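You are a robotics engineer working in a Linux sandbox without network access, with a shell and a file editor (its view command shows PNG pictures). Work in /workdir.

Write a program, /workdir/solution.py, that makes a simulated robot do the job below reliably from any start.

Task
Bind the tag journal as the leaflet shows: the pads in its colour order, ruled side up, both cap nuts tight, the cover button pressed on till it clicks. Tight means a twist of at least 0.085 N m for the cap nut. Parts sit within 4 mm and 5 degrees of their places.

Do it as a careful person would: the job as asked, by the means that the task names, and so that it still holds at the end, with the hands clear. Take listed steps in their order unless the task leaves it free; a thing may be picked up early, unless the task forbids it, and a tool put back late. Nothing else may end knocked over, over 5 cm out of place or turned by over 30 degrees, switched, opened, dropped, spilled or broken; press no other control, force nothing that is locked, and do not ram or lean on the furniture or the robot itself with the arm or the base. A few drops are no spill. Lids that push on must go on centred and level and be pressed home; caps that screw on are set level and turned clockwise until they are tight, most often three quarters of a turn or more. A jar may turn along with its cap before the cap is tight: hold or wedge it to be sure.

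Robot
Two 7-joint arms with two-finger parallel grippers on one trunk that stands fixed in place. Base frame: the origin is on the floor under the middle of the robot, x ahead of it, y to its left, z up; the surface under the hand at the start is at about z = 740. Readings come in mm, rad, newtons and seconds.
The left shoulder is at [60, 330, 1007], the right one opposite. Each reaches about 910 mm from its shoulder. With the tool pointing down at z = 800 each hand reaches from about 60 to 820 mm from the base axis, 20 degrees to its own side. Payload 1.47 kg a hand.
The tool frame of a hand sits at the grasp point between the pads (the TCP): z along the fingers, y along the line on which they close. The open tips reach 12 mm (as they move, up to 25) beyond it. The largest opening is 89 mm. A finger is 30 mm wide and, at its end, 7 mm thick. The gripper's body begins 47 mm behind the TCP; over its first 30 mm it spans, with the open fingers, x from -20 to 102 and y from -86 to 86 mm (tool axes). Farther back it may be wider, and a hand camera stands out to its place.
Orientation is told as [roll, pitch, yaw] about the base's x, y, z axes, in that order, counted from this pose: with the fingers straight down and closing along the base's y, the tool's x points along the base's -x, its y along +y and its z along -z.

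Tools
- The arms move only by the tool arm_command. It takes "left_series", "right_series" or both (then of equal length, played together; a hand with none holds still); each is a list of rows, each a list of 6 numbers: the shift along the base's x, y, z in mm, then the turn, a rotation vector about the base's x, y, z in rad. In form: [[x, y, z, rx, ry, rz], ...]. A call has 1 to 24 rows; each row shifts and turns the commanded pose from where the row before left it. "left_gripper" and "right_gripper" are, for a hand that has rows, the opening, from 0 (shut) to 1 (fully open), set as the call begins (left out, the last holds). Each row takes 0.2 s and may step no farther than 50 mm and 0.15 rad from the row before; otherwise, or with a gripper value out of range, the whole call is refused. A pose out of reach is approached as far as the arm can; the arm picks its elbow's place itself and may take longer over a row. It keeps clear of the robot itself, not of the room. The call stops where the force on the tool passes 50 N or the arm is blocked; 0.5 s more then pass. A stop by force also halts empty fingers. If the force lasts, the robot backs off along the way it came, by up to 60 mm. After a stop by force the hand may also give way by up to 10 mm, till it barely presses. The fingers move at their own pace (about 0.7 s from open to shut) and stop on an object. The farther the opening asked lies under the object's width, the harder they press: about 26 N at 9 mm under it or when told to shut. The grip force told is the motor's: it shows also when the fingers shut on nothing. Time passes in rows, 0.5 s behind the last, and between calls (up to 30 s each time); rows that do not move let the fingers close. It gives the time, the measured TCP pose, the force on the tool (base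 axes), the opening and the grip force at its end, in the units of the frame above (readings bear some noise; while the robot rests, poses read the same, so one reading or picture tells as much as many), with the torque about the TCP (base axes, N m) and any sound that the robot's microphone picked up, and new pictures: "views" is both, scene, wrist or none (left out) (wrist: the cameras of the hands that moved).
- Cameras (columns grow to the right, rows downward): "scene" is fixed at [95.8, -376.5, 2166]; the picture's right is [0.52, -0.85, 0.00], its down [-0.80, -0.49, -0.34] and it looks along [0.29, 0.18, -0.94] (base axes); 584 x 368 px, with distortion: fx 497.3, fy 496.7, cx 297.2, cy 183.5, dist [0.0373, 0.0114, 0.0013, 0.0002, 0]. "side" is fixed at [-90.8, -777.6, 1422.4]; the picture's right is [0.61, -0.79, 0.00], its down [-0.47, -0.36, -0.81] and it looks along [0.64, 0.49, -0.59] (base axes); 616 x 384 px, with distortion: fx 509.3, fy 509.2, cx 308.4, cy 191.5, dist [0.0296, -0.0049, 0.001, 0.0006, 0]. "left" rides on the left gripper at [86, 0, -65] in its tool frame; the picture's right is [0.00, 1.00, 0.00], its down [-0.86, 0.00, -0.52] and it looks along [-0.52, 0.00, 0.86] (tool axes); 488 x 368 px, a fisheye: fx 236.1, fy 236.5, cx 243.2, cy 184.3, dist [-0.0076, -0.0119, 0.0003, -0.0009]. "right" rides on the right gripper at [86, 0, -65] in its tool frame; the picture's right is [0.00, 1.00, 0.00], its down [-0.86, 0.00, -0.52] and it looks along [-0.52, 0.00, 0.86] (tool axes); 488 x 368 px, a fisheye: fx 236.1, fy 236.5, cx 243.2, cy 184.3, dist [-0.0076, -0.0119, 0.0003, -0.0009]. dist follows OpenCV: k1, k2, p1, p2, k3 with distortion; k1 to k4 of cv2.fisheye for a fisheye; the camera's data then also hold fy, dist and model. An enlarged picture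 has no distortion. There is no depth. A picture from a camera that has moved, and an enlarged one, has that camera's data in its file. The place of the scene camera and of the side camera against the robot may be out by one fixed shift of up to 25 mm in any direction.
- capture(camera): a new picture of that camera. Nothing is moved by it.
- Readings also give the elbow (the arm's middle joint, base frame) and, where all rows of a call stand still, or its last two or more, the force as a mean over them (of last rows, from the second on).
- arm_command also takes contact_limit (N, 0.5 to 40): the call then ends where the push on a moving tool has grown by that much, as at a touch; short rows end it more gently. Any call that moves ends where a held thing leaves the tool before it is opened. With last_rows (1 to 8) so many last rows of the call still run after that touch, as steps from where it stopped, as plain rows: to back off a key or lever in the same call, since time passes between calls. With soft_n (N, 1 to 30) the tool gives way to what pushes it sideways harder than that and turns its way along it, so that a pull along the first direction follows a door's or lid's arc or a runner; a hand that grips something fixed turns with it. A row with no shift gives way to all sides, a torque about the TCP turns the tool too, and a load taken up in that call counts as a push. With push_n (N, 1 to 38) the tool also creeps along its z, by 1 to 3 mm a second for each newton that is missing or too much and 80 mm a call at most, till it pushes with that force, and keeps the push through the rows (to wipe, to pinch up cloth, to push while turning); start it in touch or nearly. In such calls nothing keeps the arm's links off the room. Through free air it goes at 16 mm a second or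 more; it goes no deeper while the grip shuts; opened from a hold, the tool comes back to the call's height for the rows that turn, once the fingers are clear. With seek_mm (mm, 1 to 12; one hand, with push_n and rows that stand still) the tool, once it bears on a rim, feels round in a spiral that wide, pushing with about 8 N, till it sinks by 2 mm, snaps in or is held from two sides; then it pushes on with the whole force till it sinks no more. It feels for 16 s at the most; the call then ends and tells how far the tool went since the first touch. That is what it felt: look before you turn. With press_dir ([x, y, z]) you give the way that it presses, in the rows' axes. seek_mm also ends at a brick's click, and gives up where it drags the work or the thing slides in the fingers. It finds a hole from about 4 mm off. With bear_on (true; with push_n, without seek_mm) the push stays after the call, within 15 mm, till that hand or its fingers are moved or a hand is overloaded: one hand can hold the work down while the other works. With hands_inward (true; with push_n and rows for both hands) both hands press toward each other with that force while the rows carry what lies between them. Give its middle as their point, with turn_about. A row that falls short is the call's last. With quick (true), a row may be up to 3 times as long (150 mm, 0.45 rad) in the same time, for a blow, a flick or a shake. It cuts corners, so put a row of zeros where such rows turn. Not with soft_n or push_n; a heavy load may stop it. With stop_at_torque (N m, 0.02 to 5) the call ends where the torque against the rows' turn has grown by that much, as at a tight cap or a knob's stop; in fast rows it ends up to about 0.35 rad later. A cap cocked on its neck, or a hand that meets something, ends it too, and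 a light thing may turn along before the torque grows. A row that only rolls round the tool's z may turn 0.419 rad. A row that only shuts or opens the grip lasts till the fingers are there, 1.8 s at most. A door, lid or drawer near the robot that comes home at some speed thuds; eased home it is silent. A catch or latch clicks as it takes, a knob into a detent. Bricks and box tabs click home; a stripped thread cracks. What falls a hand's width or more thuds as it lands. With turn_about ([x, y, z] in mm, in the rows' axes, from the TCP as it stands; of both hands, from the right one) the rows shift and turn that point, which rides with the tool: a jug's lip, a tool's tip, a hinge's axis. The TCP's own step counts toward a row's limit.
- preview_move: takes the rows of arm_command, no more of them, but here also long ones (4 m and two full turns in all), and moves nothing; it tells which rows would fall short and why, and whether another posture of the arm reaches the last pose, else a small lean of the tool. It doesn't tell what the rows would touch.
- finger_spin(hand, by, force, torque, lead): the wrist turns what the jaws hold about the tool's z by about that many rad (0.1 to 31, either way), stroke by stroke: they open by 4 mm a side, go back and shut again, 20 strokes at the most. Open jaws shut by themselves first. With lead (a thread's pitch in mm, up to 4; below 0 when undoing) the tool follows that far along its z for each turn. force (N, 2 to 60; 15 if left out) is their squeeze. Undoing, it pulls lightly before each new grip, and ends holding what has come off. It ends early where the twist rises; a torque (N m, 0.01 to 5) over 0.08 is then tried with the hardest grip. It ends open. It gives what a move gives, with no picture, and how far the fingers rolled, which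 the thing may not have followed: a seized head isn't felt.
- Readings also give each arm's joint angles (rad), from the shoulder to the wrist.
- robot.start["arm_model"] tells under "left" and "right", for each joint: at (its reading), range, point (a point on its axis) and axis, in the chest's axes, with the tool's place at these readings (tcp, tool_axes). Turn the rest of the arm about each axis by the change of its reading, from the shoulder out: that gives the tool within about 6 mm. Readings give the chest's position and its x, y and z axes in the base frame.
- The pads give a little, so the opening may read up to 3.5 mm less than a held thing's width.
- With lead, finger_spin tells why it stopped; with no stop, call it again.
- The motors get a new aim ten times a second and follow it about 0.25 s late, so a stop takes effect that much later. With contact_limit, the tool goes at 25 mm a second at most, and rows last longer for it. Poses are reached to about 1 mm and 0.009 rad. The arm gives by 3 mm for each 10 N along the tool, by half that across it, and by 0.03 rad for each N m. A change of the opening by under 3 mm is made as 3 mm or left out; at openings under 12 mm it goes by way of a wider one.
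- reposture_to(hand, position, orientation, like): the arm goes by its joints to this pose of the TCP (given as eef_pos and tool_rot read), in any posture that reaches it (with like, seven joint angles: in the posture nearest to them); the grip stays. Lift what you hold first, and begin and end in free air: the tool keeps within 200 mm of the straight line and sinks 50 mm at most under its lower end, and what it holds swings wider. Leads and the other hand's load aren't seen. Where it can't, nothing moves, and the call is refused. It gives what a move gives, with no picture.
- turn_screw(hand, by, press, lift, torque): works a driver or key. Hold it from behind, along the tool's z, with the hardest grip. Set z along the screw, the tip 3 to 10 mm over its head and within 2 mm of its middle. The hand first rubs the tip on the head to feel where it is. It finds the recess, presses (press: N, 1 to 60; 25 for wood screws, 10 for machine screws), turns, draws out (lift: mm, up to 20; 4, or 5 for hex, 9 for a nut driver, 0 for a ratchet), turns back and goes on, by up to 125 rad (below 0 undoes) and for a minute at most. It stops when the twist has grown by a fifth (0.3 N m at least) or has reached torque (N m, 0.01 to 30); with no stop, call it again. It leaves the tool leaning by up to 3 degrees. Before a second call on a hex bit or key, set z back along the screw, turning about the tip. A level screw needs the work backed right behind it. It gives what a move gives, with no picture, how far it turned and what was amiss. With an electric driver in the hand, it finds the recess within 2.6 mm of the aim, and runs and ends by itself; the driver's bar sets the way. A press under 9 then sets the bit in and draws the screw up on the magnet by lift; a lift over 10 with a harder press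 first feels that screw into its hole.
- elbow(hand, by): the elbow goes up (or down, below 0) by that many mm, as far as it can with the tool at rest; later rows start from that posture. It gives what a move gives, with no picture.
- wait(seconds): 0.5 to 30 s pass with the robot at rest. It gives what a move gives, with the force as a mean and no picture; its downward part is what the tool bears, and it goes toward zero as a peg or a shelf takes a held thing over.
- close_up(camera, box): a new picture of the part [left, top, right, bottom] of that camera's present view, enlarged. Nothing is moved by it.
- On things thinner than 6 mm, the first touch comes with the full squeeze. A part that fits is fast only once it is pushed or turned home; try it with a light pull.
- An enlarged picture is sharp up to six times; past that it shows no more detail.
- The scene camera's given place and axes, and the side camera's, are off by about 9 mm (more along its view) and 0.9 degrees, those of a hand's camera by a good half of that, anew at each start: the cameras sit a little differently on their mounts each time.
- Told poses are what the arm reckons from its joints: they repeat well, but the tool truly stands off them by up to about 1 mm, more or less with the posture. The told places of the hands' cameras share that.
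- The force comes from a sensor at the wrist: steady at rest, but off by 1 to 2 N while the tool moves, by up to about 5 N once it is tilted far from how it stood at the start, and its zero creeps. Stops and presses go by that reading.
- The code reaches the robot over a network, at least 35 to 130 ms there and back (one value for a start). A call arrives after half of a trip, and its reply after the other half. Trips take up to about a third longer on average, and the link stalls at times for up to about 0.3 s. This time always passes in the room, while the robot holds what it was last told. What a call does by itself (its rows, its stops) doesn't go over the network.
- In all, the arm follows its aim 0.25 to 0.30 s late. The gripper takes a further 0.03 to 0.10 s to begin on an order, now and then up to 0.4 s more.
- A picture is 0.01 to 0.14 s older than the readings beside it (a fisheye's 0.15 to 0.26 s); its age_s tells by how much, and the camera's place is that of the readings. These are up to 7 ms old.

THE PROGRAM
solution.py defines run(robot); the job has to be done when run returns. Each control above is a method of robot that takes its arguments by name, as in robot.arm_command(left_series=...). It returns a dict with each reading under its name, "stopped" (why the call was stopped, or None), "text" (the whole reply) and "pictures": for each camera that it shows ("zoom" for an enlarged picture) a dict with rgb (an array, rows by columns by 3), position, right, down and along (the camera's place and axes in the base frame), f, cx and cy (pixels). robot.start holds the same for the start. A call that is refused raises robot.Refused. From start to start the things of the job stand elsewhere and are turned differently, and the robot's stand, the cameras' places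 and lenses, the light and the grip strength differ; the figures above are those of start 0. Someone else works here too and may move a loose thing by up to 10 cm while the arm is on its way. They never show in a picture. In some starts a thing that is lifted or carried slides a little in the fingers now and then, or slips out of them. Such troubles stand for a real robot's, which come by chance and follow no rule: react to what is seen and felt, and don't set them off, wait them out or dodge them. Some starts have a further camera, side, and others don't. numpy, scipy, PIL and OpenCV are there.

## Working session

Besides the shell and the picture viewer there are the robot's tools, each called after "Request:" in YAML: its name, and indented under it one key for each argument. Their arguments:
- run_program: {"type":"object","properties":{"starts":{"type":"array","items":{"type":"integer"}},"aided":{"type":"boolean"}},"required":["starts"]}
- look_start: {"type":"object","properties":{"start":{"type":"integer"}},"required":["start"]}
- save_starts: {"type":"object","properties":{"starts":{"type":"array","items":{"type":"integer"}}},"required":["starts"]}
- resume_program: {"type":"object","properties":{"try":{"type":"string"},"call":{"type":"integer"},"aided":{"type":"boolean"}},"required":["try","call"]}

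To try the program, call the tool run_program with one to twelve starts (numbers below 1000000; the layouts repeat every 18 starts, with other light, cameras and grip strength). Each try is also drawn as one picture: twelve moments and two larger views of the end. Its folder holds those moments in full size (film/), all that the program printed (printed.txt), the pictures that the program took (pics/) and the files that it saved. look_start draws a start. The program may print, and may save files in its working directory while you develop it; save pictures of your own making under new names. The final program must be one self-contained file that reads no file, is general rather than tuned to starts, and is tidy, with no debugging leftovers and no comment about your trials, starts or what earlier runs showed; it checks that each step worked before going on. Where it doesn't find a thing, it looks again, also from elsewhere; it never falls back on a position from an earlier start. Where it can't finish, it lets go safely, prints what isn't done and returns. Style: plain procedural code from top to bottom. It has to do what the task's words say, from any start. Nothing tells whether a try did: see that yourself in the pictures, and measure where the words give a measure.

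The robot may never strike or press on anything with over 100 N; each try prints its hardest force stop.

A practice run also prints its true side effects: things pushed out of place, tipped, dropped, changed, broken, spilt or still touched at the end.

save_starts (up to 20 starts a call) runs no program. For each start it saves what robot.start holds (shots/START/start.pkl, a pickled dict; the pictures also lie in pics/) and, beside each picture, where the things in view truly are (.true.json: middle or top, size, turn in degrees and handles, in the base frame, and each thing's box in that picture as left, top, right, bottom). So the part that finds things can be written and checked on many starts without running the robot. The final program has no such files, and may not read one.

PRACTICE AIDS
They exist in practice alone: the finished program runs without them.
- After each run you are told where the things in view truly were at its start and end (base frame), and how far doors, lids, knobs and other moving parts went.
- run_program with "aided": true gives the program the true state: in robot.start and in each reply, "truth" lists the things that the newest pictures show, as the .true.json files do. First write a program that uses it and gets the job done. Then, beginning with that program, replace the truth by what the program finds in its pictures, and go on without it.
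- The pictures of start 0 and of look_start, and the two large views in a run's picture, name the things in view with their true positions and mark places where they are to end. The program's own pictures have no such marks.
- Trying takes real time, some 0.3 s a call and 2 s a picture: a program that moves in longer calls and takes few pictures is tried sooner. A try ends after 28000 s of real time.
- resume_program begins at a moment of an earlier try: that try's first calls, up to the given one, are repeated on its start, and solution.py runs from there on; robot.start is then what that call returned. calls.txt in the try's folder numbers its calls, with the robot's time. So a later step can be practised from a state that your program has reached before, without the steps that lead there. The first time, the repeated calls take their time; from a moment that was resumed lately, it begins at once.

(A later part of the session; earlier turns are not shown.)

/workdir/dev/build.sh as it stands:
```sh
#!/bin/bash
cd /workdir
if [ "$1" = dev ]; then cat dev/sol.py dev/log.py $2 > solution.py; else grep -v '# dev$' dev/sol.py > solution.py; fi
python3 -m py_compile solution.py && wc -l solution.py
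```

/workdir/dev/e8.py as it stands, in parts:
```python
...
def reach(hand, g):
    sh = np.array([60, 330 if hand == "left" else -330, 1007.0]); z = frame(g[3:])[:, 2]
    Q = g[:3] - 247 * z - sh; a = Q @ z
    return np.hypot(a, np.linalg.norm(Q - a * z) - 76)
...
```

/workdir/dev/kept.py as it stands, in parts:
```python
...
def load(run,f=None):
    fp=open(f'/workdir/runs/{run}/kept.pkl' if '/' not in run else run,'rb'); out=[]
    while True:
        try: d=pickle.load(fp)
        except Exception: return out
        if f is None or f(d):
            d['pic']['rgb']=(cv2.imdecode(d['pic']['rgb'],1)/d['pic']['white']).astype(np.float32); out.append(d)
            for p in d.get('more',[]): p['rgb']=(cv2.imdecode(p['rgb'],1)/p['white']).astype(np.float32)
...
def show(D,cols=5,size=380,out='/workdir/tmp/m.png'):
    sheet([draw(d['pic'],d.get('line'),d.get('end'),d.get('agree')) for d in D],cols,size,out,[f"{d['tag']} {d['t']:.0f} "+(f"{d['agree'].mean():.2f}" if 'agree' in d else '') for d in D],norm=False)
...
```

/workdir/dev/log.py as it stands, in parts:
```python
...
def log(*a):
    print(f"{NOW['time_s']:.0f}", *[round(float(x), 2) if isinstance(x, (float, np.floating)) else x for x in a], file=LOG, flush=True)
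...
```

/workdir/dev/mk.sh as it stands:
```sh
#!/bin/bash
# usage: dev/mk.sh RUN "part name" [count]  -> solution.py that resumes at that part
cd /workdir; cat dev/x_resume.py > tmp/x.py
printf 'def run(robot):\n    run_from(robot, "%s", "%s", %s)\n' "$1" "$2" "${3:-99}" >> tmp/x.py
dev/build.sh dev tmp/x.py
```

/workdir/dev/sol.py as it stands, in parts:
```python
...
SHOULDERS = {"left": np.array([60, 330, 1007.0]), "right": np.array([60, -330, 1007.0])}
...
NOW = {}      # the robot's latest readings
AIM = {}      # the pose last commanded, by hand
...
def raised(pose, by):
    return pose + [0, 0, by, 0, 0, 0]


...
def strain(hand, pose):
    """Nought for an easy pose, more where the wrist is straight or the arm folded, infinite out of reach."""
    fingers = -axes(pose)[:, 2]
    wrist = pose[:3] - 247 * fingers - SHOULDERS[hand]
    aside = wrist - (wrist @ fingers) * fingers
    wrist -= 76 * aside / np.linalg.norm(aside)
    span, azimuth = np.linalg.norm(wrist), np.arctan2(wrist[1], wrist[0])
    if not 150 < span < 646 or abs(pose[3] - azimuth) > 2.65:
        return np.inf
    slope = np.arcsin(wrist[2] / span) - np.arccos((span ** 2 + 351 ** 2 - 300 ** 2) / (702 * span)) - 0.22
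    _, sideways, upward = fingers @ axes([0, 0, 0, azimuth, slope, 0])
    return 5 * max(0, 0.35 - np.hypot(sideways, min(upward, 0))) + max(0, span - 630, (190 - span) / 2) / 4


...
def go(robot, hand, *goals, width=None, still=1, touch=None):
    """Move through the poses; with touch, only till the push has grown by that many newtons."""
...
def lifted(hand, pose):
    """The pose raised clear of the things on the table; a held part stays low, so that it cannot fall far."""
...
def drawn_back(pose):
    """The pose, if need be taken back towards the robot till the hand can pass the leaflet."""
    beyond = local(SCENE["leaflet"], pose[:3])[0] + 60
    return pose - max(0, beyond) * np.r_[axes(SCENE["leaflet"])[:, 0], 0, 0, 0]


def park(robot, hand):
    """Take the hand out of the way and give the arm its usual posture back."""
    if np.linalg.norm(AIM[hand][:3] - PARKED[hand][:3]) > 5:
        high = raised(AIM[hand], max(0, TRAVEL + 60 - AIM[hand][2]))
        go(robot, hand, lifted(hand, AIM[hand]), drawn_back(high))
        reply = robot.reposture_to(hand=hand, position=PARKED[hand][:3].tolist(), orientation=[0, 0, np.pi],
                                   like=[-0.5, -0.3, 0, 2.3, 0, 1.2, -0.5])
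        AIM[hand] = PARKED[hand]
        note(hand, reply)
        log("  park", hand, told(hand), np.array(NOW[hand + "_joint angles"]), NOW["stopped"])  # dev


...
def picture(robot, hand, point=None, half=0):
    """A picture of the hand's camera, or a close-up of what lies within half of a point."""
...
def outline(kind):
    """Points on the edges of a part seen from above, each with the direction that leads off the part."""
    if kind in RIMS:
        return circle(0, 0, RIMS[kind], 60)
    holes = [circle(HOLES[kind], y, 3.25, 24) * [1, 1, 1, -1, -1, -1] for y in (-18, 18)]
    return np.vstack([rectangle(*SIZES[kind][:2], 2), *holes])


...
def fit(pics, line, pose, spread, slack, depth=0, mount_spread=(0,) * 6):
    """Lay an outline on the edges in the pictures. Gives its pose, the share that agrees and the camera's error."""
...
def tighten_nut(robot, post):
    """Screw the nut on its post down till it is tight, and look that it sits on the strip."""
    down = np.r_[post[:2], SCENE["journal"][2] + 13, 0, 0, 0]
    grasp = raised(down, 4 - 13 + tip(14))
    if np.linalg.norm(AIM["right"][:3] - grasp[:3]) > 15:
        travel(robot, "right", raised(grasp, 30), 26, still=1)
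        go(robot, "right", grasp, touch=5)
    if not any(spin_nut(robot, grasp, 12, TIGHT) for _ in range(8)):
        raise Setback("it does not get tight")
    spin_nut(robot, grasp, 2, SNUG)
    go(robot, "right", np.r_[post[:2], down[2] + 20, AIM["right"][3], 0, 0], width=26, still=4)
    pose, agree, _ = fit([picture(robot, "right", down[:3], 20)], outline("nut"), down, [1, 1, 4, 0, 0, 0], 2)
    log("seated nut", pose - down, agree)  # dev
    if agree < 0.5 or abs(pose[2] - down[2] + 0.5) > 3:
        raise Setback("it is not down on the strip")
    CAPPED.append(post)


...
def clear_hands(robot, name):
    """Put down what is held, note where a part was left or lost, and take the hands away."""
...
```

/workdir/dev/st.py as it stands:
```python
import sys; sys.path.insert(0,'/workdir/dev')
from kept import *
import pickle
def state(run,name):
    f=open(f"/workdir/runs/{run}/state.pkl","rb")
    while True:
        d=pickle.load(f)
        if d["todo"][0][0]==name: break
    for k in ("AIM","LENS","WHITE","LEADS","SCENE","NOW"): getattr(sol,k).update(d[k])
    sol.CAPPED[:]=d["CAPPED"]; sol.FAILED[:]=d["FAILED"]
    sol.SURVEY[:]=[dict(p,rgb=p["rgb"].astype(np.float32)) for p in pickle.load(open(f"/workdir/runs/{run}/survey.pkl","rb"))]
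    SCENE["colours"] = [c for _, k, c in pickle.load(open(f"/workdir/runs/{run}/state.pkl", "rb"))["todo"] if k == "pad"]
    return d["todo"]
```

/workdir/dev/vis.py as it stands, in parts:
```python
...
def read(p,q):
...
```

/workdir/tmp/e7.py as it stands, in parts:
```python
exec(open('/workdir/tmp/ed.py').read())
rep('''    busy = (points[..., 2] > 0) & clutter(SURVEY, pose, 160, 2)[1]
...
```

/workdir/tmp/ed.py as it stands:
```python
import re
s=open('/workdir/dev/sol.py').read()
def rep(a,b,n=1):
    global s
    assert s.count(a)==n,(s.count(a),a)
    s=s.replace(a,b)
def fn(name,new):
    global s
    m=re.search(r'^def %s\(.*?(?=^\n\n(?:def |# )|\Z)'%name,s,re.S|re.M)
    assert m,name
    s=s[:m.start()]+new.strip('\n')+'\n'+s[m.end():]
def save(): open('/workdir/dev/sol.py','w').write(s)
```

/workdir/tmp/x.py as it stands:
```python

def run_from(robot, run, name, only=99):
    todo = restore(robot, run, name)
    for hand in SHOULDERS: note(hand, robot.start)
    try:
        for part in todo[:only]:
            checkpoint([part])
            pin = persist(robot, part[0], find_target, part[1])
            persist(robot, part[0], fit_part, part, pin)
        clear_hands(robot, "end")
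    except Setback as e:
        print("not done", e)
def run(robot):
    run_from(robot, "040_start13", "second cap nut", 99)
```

```bash
cd /workdir && cat > tmp/a.py <<'E'
exec(open('/workdir/dev/st.py').read())
D=load('045_start1816',lambda d:699<d['t']<709)
print([(d['tag'],d['t']) for d in D])
show([D[0],D[2],D[3],D[4]],2,700)
E
python3 tmp/a.py
```

```text
[('wide', 700.4), ('wide', 702.8), ('wide', 705.3), ('fit', 707.9), ('fit', 707.9), ('fit', 707.9), ('fit', 707.9), ('fit', 707.9), ('fit', 707.9), ('fit', 707.9), ('fit', 707.9), ('fit', 707.9), ('fit', 707.9), ('fit', 707.9), ('fit', 707.9), ('fit', 707.9), ('fit', 707.9), ('fit', 707.9), ('fit', 707.9), ('fit', 707.9), ('fit', 707.9)]
```

View /workdir/tmp/m.png

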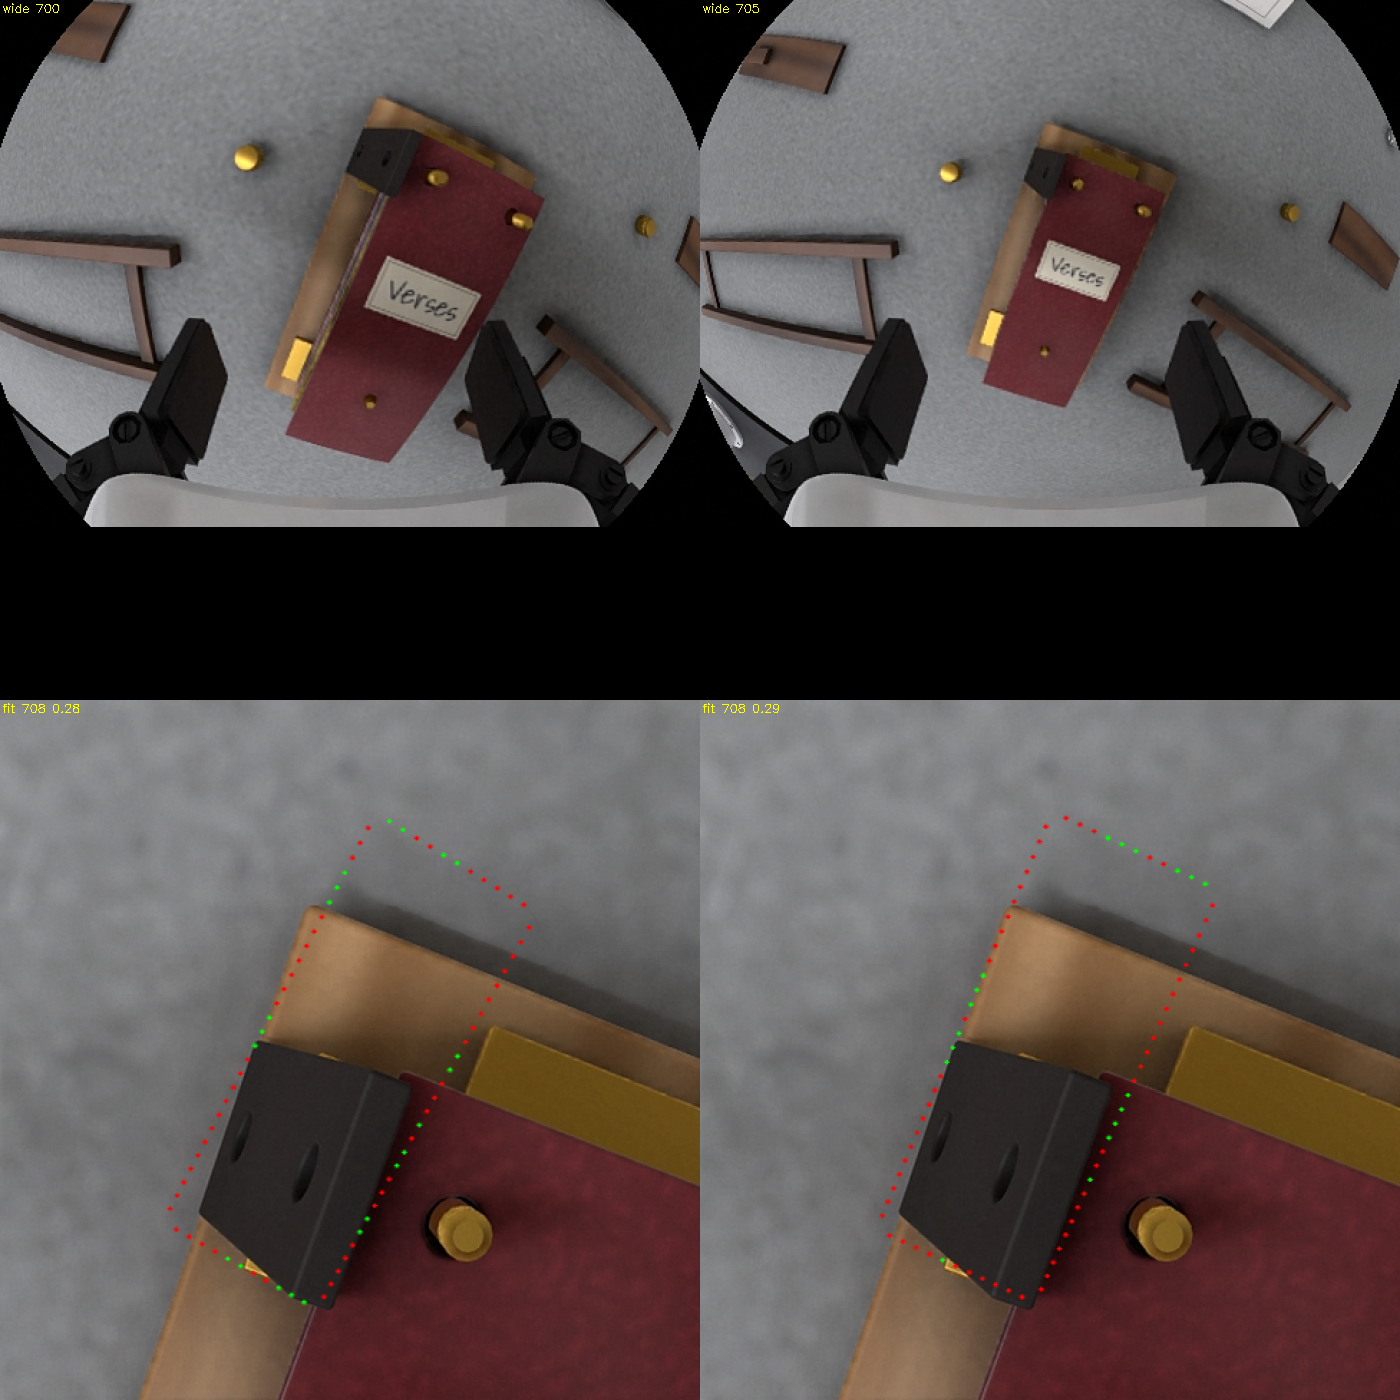

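```bash
cd /workdir && cat > solution.py <<'E'
def run(robot):
    print(robot.start["text"][:900])
    for cam in ("left",):
        robot.capture(camera=cam)
    r = robot.wait(seconds=1)
    print(r.get("truth"))
E
```

```text
(no output)
```

Request:
resume_program:
  try: "runs/045_start1802"
  call: 404
  aided: true

```text
start 1802: the program ran to its end; ended at 654 s after 2 calls; force stops 0; side effects: journal strip is still touched; picture: runs/046_start1802/film.png
truly, at the start (base frame, mm): paper pad middle [521.0, 2.0, 757.0], turned -83.0 degrees; paper pad middle [517.0, -517.0, 757.0], turned -75.0 degrees; paper pad middle [551.0, -172.0, 757.0], turned -80.0 degrees; paper pad middle [508.0, 89.0, 757.0], turned -83.0 degrees; paper pad middle [564.0, -687.0, 757.0], turned -75.0 degrees; paper pad middle [495.0, -432.0, 757.0], turned -73.0 degrees; paper pad middle [534.0, -85.0, 757.0], turned -83.0 degrees; cover board middle [540.0, -602.0, 758.0], turned -75.0 degrees; binding strip middle [667.0, 38.0, 756.0], turned -75.0 degrees; cap nut middle [760.0, -254.0, 747.0], turned -98.0 degrees; cap nut middle [807.0, -626.0, 747.0], turned -116.0 degrees; cover button middle [713.0, -417.0, 746.0], turned 145.0 degrees; back board middle [615.0, -300.0, 783.0], turned -90.0 degrees; paper rest middle [525.0, -560.0, 747.0], turned -75.0 degrees; paper rest middle [526.0, -42.0, 747.0], turned -81.0 degrees; leaflet middle [888.0, -218.0, 873.0], turned -88.0 degrees
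truly, at the end (base frame, mm): paper pad middle [617.0, -301.0, 759.0], turned -90.0 degrees; paper pad middle [616.0, -300.0, 765.0], turned -90.0 degrees; paper pad middle [616.0, -300.0, 771.0], turned -90.0 degrees; paper pad middle [617.0, -300.0, 777.0], turned -91.0 degrees; paper pad middle [616.0, -299.0, 783.0], turned -91.0 degrees; paper pad middle [617.0, -300.0, 789.0], turned -90.0 degrees; paper pad middle [616.0, -300.0, 795.0], turned -91.0 degrees; cover board middle [616.0, -300.0, 802.0], turned -89.0 degrees; binding strip middle [659.0, 36.0, 910.0], turned -74.0 degrees; cap nut middle [760.0, -254.0, 747.0], turned -98.0 degrees; cap nut middle [807.0, -626.0, 747.0], turned -116.0 degrees; cover button middle [713.0, -417.0, 746.0], turned 145.0 degrees; fittings board middle [676.0, 4.0, 747.0], turned -75.0 degrees; paper rest middle [526.0, -42.0, 747.0], turned -81.0 degrees; paper rest middle [525.0, -560.0, 747.0], turned -74.0 degrees; leaflet middle [888.0, -218.0, 873.0], turned -88.0 degrees
, -0.319, -0.066, 2.21, -0.023, 1.255, -0.565]
right_elbow: [21.0, -313.1, 1302.0]
left joints allow a turn about the tool's z of: [2.443, -4.014]
chest position: [0.0, 0.1, 1006.8]
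chest axes: [[1.0, 0.0, 0.0], [0.0, 1.0, 0.0], [0.0, 0.0, 1.0]]
[{'name': 'paper pad', 'centre': [617.0, -301.0, 759.0], 'size': [56.0, 147.0, 6.0], 'yaw': -90.0, 'tilt': 0, 'foot_top_z': [756.0, 762.0]}, {'name': 'paper pad', 'centre': [616.0, -300.0, 765.0], 'size': [56.0, 147.0, 6.0], 'yaw': -90.0, 'tilt': 0, 'foot_top_z': [762.0, 768.0]}, {'name': 'paper pad', 'centre': [616.0, -300.0, 771.0], 'size': [56.0, 147.0, 6.0], 'yaw': -90.0, 'tilt': 0, 'foot_top_z': [768.0, 774.0]}, {'name': 'paper pad', 'centre': [617.0, -300.0, 777.0], 'size': [56.0, 147.0, 6.0], 'yaw': -91.0, 'tilt': 0, 'foot_top_z': [774.0, 780.0]}, {'name': 'paper pad', 'centre': [616.0, -299.0, 783.0], 'size': [56.0, 147.0, 6.0], 'yaw': -91.0, 'tilt': 0, 'foot_top_z': [780.0, 786.0]}, {'name': 'paper pad', 'centre': [617.0, -300.0, 789.0], 'size': [56.0, 147.0, 6.0], 'yaw': -90.0, 'tilt': 0, 'foot_top_z': [786.0, 792.0]}, {'name': 'paper pad', 'centre': [616.0, -300.0, 795.0], 'size': [56.0, 147.0, 6.0], 'yaw': -91.0, 'tilt': 0, 'foot_top_z': [792.0, 798.0]}, {'name': 'cover board', 'centre': [616.0, -300.0, 802.0], 'size': [58.0, 150.0, 8.0], 'yaw': -89.0, 'tilt': 0, 'foot_top_z': [798.0, 806.0]}, {'name': 'binding strip', 'centre': [659.0, 36.0, 910.0], 'size': [58.0, 24.0, 5.0], 'yaw': -74.0, 'tilt': 2, 'foot_top_z': [908.0, 913.0]}, {'name': 'cap nut', 'centre': [760.0, -254.0, 747.0], 'size': [14.0, 14.0, 14.0], 'yaw': -98.0, 'tilt': 0, 'foot_top_z': [740.0, 754.0]}, {'name': 'cap nut', 'centre': [807.0, -626.0, 747.0], 'size': [14.0, 14.0, 14.0], 'yaw': -116.0, 'tilt': 0, 'foot_top_z': [740.0, 754.0]}, {'name': 'cover button', 'centre': [713.0, -417.0, 746.0], 'size': [22.0, 22.0, 12.0], 'yaw': 145.0, 'tilt': 0, 'foot_top_z': [740.0, 752.0]}, {'name': 'fittings board', 'centre': [676.0, 4.0, 747.0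], 'size': [150.0, 44.0, 14.0], 'yaw': -75.0, 'tilt': 0, 'foot_top_z': [740.0, 754.0]}, {'name': 'paper rest', 'centre': [526.0, -42.0, 747.0], 'size': [340.0, 102.0, 14.0], 'yaw': -81.0, 'tilt': 0, 'foot_top_z': [740.0, 754.0]}, {'name': 'paper rest', 'centre': [525.0, -560.0, 747.0], 'size': [340.0, 102.0, 14.0], 'yaw': -74.0, 'tilt': 0, 'foot_top_z': [740.0, 754.0]}, {'name': 'leaflet', 'centre': [888.0, -218.0, 873.0], 'size': [420.0, 193.0, 265.0], 'yaw': -88.0, 'tilt': 0, 'foot_top_z': [740.0, 1005.0]}]
```

```bash
cd /workdir && ls runs/046_start1802/pics | tail -3; cp runs/046_start1802/pics/$(ls runs/046_start1802/pics | grep left.png | tail -1) tmp/m.png
```

```text
453_left.json
453_left.png
```

View /workdir/tmp/m.png

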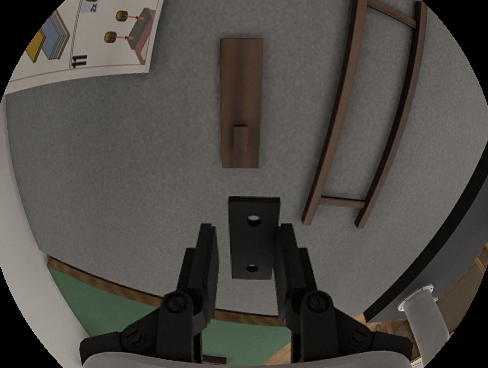

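```bash
cd /workdir && cp dev/sol.py dev/sol_v6.py && cat > tmp/a.py <<'E'
exec(open('/workdir/tmp/ed.py').read())
rep('''        go(robot, hand, lifted(hand, AIM[hand]), drawn_back(high))
        reply''','''        try:
            go(robot, hand, lifted(hand, AIM[hand]), drawn_back(high))
        except Setback:
            if NOW["stopped"]:
                raise
        reply''')
rep('''    """Nought for an easy pose, more where the wrist is straight or the arm folded, infinite out of reach."""''',
'''    """Nought for an easy pose, more where the wrist is straight or the arm cramped, infinite out of reach."""''')
rep('''    aside = wrist - (wrist @ fingers) * fingers
''','''    from_other = np.linalg.norm(wrist + [0, 2 * SHOULDERS[hand][1], 0])
    aside = wrist - (wrist @ fingers) * fingers
''')
rep('''    return 5 * max(0, 0.35 - np.hypot(sideways, min(upward, 0))) + max(0, span - 630, (190 - span) / 2) / 4
''','''    straight = max(0, 0.35 - np.hypot(sideways, min(upward, 0)))
    return 5 * straight + max(0, (span - 630) / 4, (190 - span) / 8, (300 - from_other) / 30)
''')
rep('''    pose, agree, _ = fit([picture(robot, "right", down[:3], 20)], outline("nut"), down, [1, 1, 4, 0, 0, 0], 2)
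    log("seated nut", pose - down, agree)  # dev
    if agree < 0.5 or abs(pose[2] - down[2] + 0.5) > 3:
''','''    pic = picture(robot, "right", down[:3], 20)
    fits = [fit([pic], outline("nut"), raised(down, rise), [1, 1, 4, 0, 0, 0], 2) for rise in (-4, -1.5, 1)]
    pose, agree, _ = max(fits, key=lambda result: result[1])
    log("seated nut", pose - down, np.array([f[1] for f in fits]))  # dev
    if agree < 0.5 or pose[2] > down[2] + 2.5:
''')
save()
E
python3 tmp/a.py && cat > tmp/a.py <<'E'
exec(open('/workdir/dev/st.py').read())
D=load('045_start1800',lambda d:d['tag']=='fit' and any(abs(d['t']-t)<1 for t in (912,956,1166,1209,1252)))+load('045_start1804',lambda d:d['tag']=='fit' and any(abs(d['t']-t)<1 for t in (1004,1047,1331)))
for d in D:
    down=d['pose']
    fits = [fit([d['pic']], outline("nut"), raised(down, rise), [1, 1, 4, 0, 0, 0], 2) for rise in (-4, -1.5, 1)]
    print([(np.round((f[0]-down)[:3],1).tolist(), round(f[1],2)) for f in fits])
E
python3 tmp/a.py; dev/mk.sh 045_start1817 "second cap nut"; sed -i 's/^    try:\n        for part in todo/XX/' solution.py; python3 - <<'E'
s=open('/workdir/solution.py').read()
s=s.replace("    try:\n        for part in todo[:only]:","    try:\n        clear_hands(robot, 'x')\n        for part in todo[:only]:")
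open('/workdir/solution.py','w').write(s)
E
```

```text
[([-0.9, 0.7, -3.2], np.float64(0.95)), ([-1.0, 0.6, -3.1], np.float64(0.95)), ([-1.0, 0.4, 0.3], np.float64(0.47))]
[([0.1, 0.6, -3.7], np.float64(0.5)), ([-0.3, -0.0, -1.6], np.float64(0.95)), ([-0.2, -0.1, -1.5], np.float64(0.95))]
[([-0.2, -0.1, -2.8], np.float64(1.0)), ([-0.3, -0.1, -2.7], np.float64(1.0)), ([0.2, -0.3, -0.7], np.float64(0.37))]
[([-1.0, 0.8, -2.7], np.float64(0.98)), ([-1.0, 0.7, -2.6], np.float64(0.98)), ([-0.2, 0.0, 2.5], np.float64(0.45))]
[([0.6, -1.2, -2.2], np.float64(0.57)), ([-0.6, -0.3, -1.2], np.float64(1.0)), ([-0.5, -0.3, -1.1], np.float64(1.0))]
[([0.5, -0.6, -3.1], np.float64(0.95)), ([0.4, -0.6, -3.0], np.float64(0.95)), ([0.5, -0.8, 0.1], np.float64(0.42))]
[([0.6, 1.1, -2.7], np.float64(0.4)), ([-0.2, 0.5, -1.5], np.float64(1.0)), ([-0.1, 0.5, -1.4], np.float64(1.0))]
[([-0.1, -0.6, -2.5], np.float64(0.95)), ([0.0, -0.6, -2.4], np.float64(0.95)), ([0.2, 1.1, 0.8], np.float64(0.37))]
1296 solution.py
```

Request:
resume_program:
  try: "runs/045_start1817"
  call: 561
  aided: true

```text
start 1817: the program ran to its end; ended at 1462 s after 95 calls; force stops 0; side effects: none; picture: runs/047_start1817/film.png
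truly, at the start (base frame, mm): paper pad middle [487.0, 139.0, 757.0], turned -86.0 degrees; paper pad middle [417.0, -401.0, 757.0], turned -74.0 degrees; paper pad middle [506.0, -36.0, 757.0], turned -84.0 degrees; paper pad middle [480.0, 226.0, 757.0], turned -86.0 degrees; paper pad middle [467.0, -570.0, 757.0], turned -74.0 degrees; paper pad middle [394.0, -316.0, 757.0], turned -72.0 degrees; paper pad middle [495.0, 51.0, 757.0], turned -86.0 degrees; cover board middle [442.0, -485.0, 758.0], turned -74.0 degrees; binding strip middle [678.0, 67.0, 756.0], turned -97.0 degrees; cap nut middle [711.0, -139.0, 747.0], turned -99.0 degrees; cap nut middle [674.0, -267.0, 747.0], turned 55.0 degrees; cover button middle [583.0, -452.0, 746.0], turned 153.0 degrees; paper rest middle [489.0, 95.0, 747.0], turned -85.0 degrees; back board middle [565.0, -200.0, 783.0], turned -90.0 degrees; fittings board middle [673.0, 32.0, 747.0], turned -97.0 degrees; paper rest middle [426.0, -444.0, 747.0], turned -74.0 degrees
truly, at the end (base frame, mm): paper pad middle [566.0, -200.0, 759.0], turned -90.0 degrees; paper pad middle [567.0, -200.0, 765.0], turned -90.0 degrees; paper pad middle [566.0, -199.0, 771.0], turned -90.0 degrees; paper pad middle [566.0, -200.0, 777.0], turned -90.0 degrees; paper pad middle [567.0, -200.0, 783.0], turned -90.0 degrees; paper pad middle [566.0, -200.0, 789.0], turned -90.0 degrees; paper pad middle [565.0, -200.0, 795.0], turned -90.0 degrees; cover board middle [566.0, -200.0, 802.0], turned -90.0 degrees; binding strip middle [627.0, -200.0, 804.0], turned -90.0 degrees; cap nut middle [628.0, -217.0, 814.0], turned 132.0 degrees; cap nut middle [628.0, -181.0, 814.0], turned 66.0 degrees; cover button middle [531.0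, -200.0, 808.0], turned 167.0 degrees; paper rest middle [428.0, -447.0, 747.0], turned -74.0 degrees; fittings board middle [697.0, -500.0, 743.0], turned -90.0 degrees
```

```bash
cd /workdir && dev/build.sh dev && cat > dev/ok.sh <<'E'
#!/bin/bash
# usage: dev/ok.sh NNN -> what each try printed
for d in /workdir/runs/$1_start*; do echo "$(basename $d): $(tr '\n' '|' < $d/printed.txt | cut -c1-${2:-330})"; done
E
chmod +x dev/ok.sh
```

```text
1282 solution.py
```

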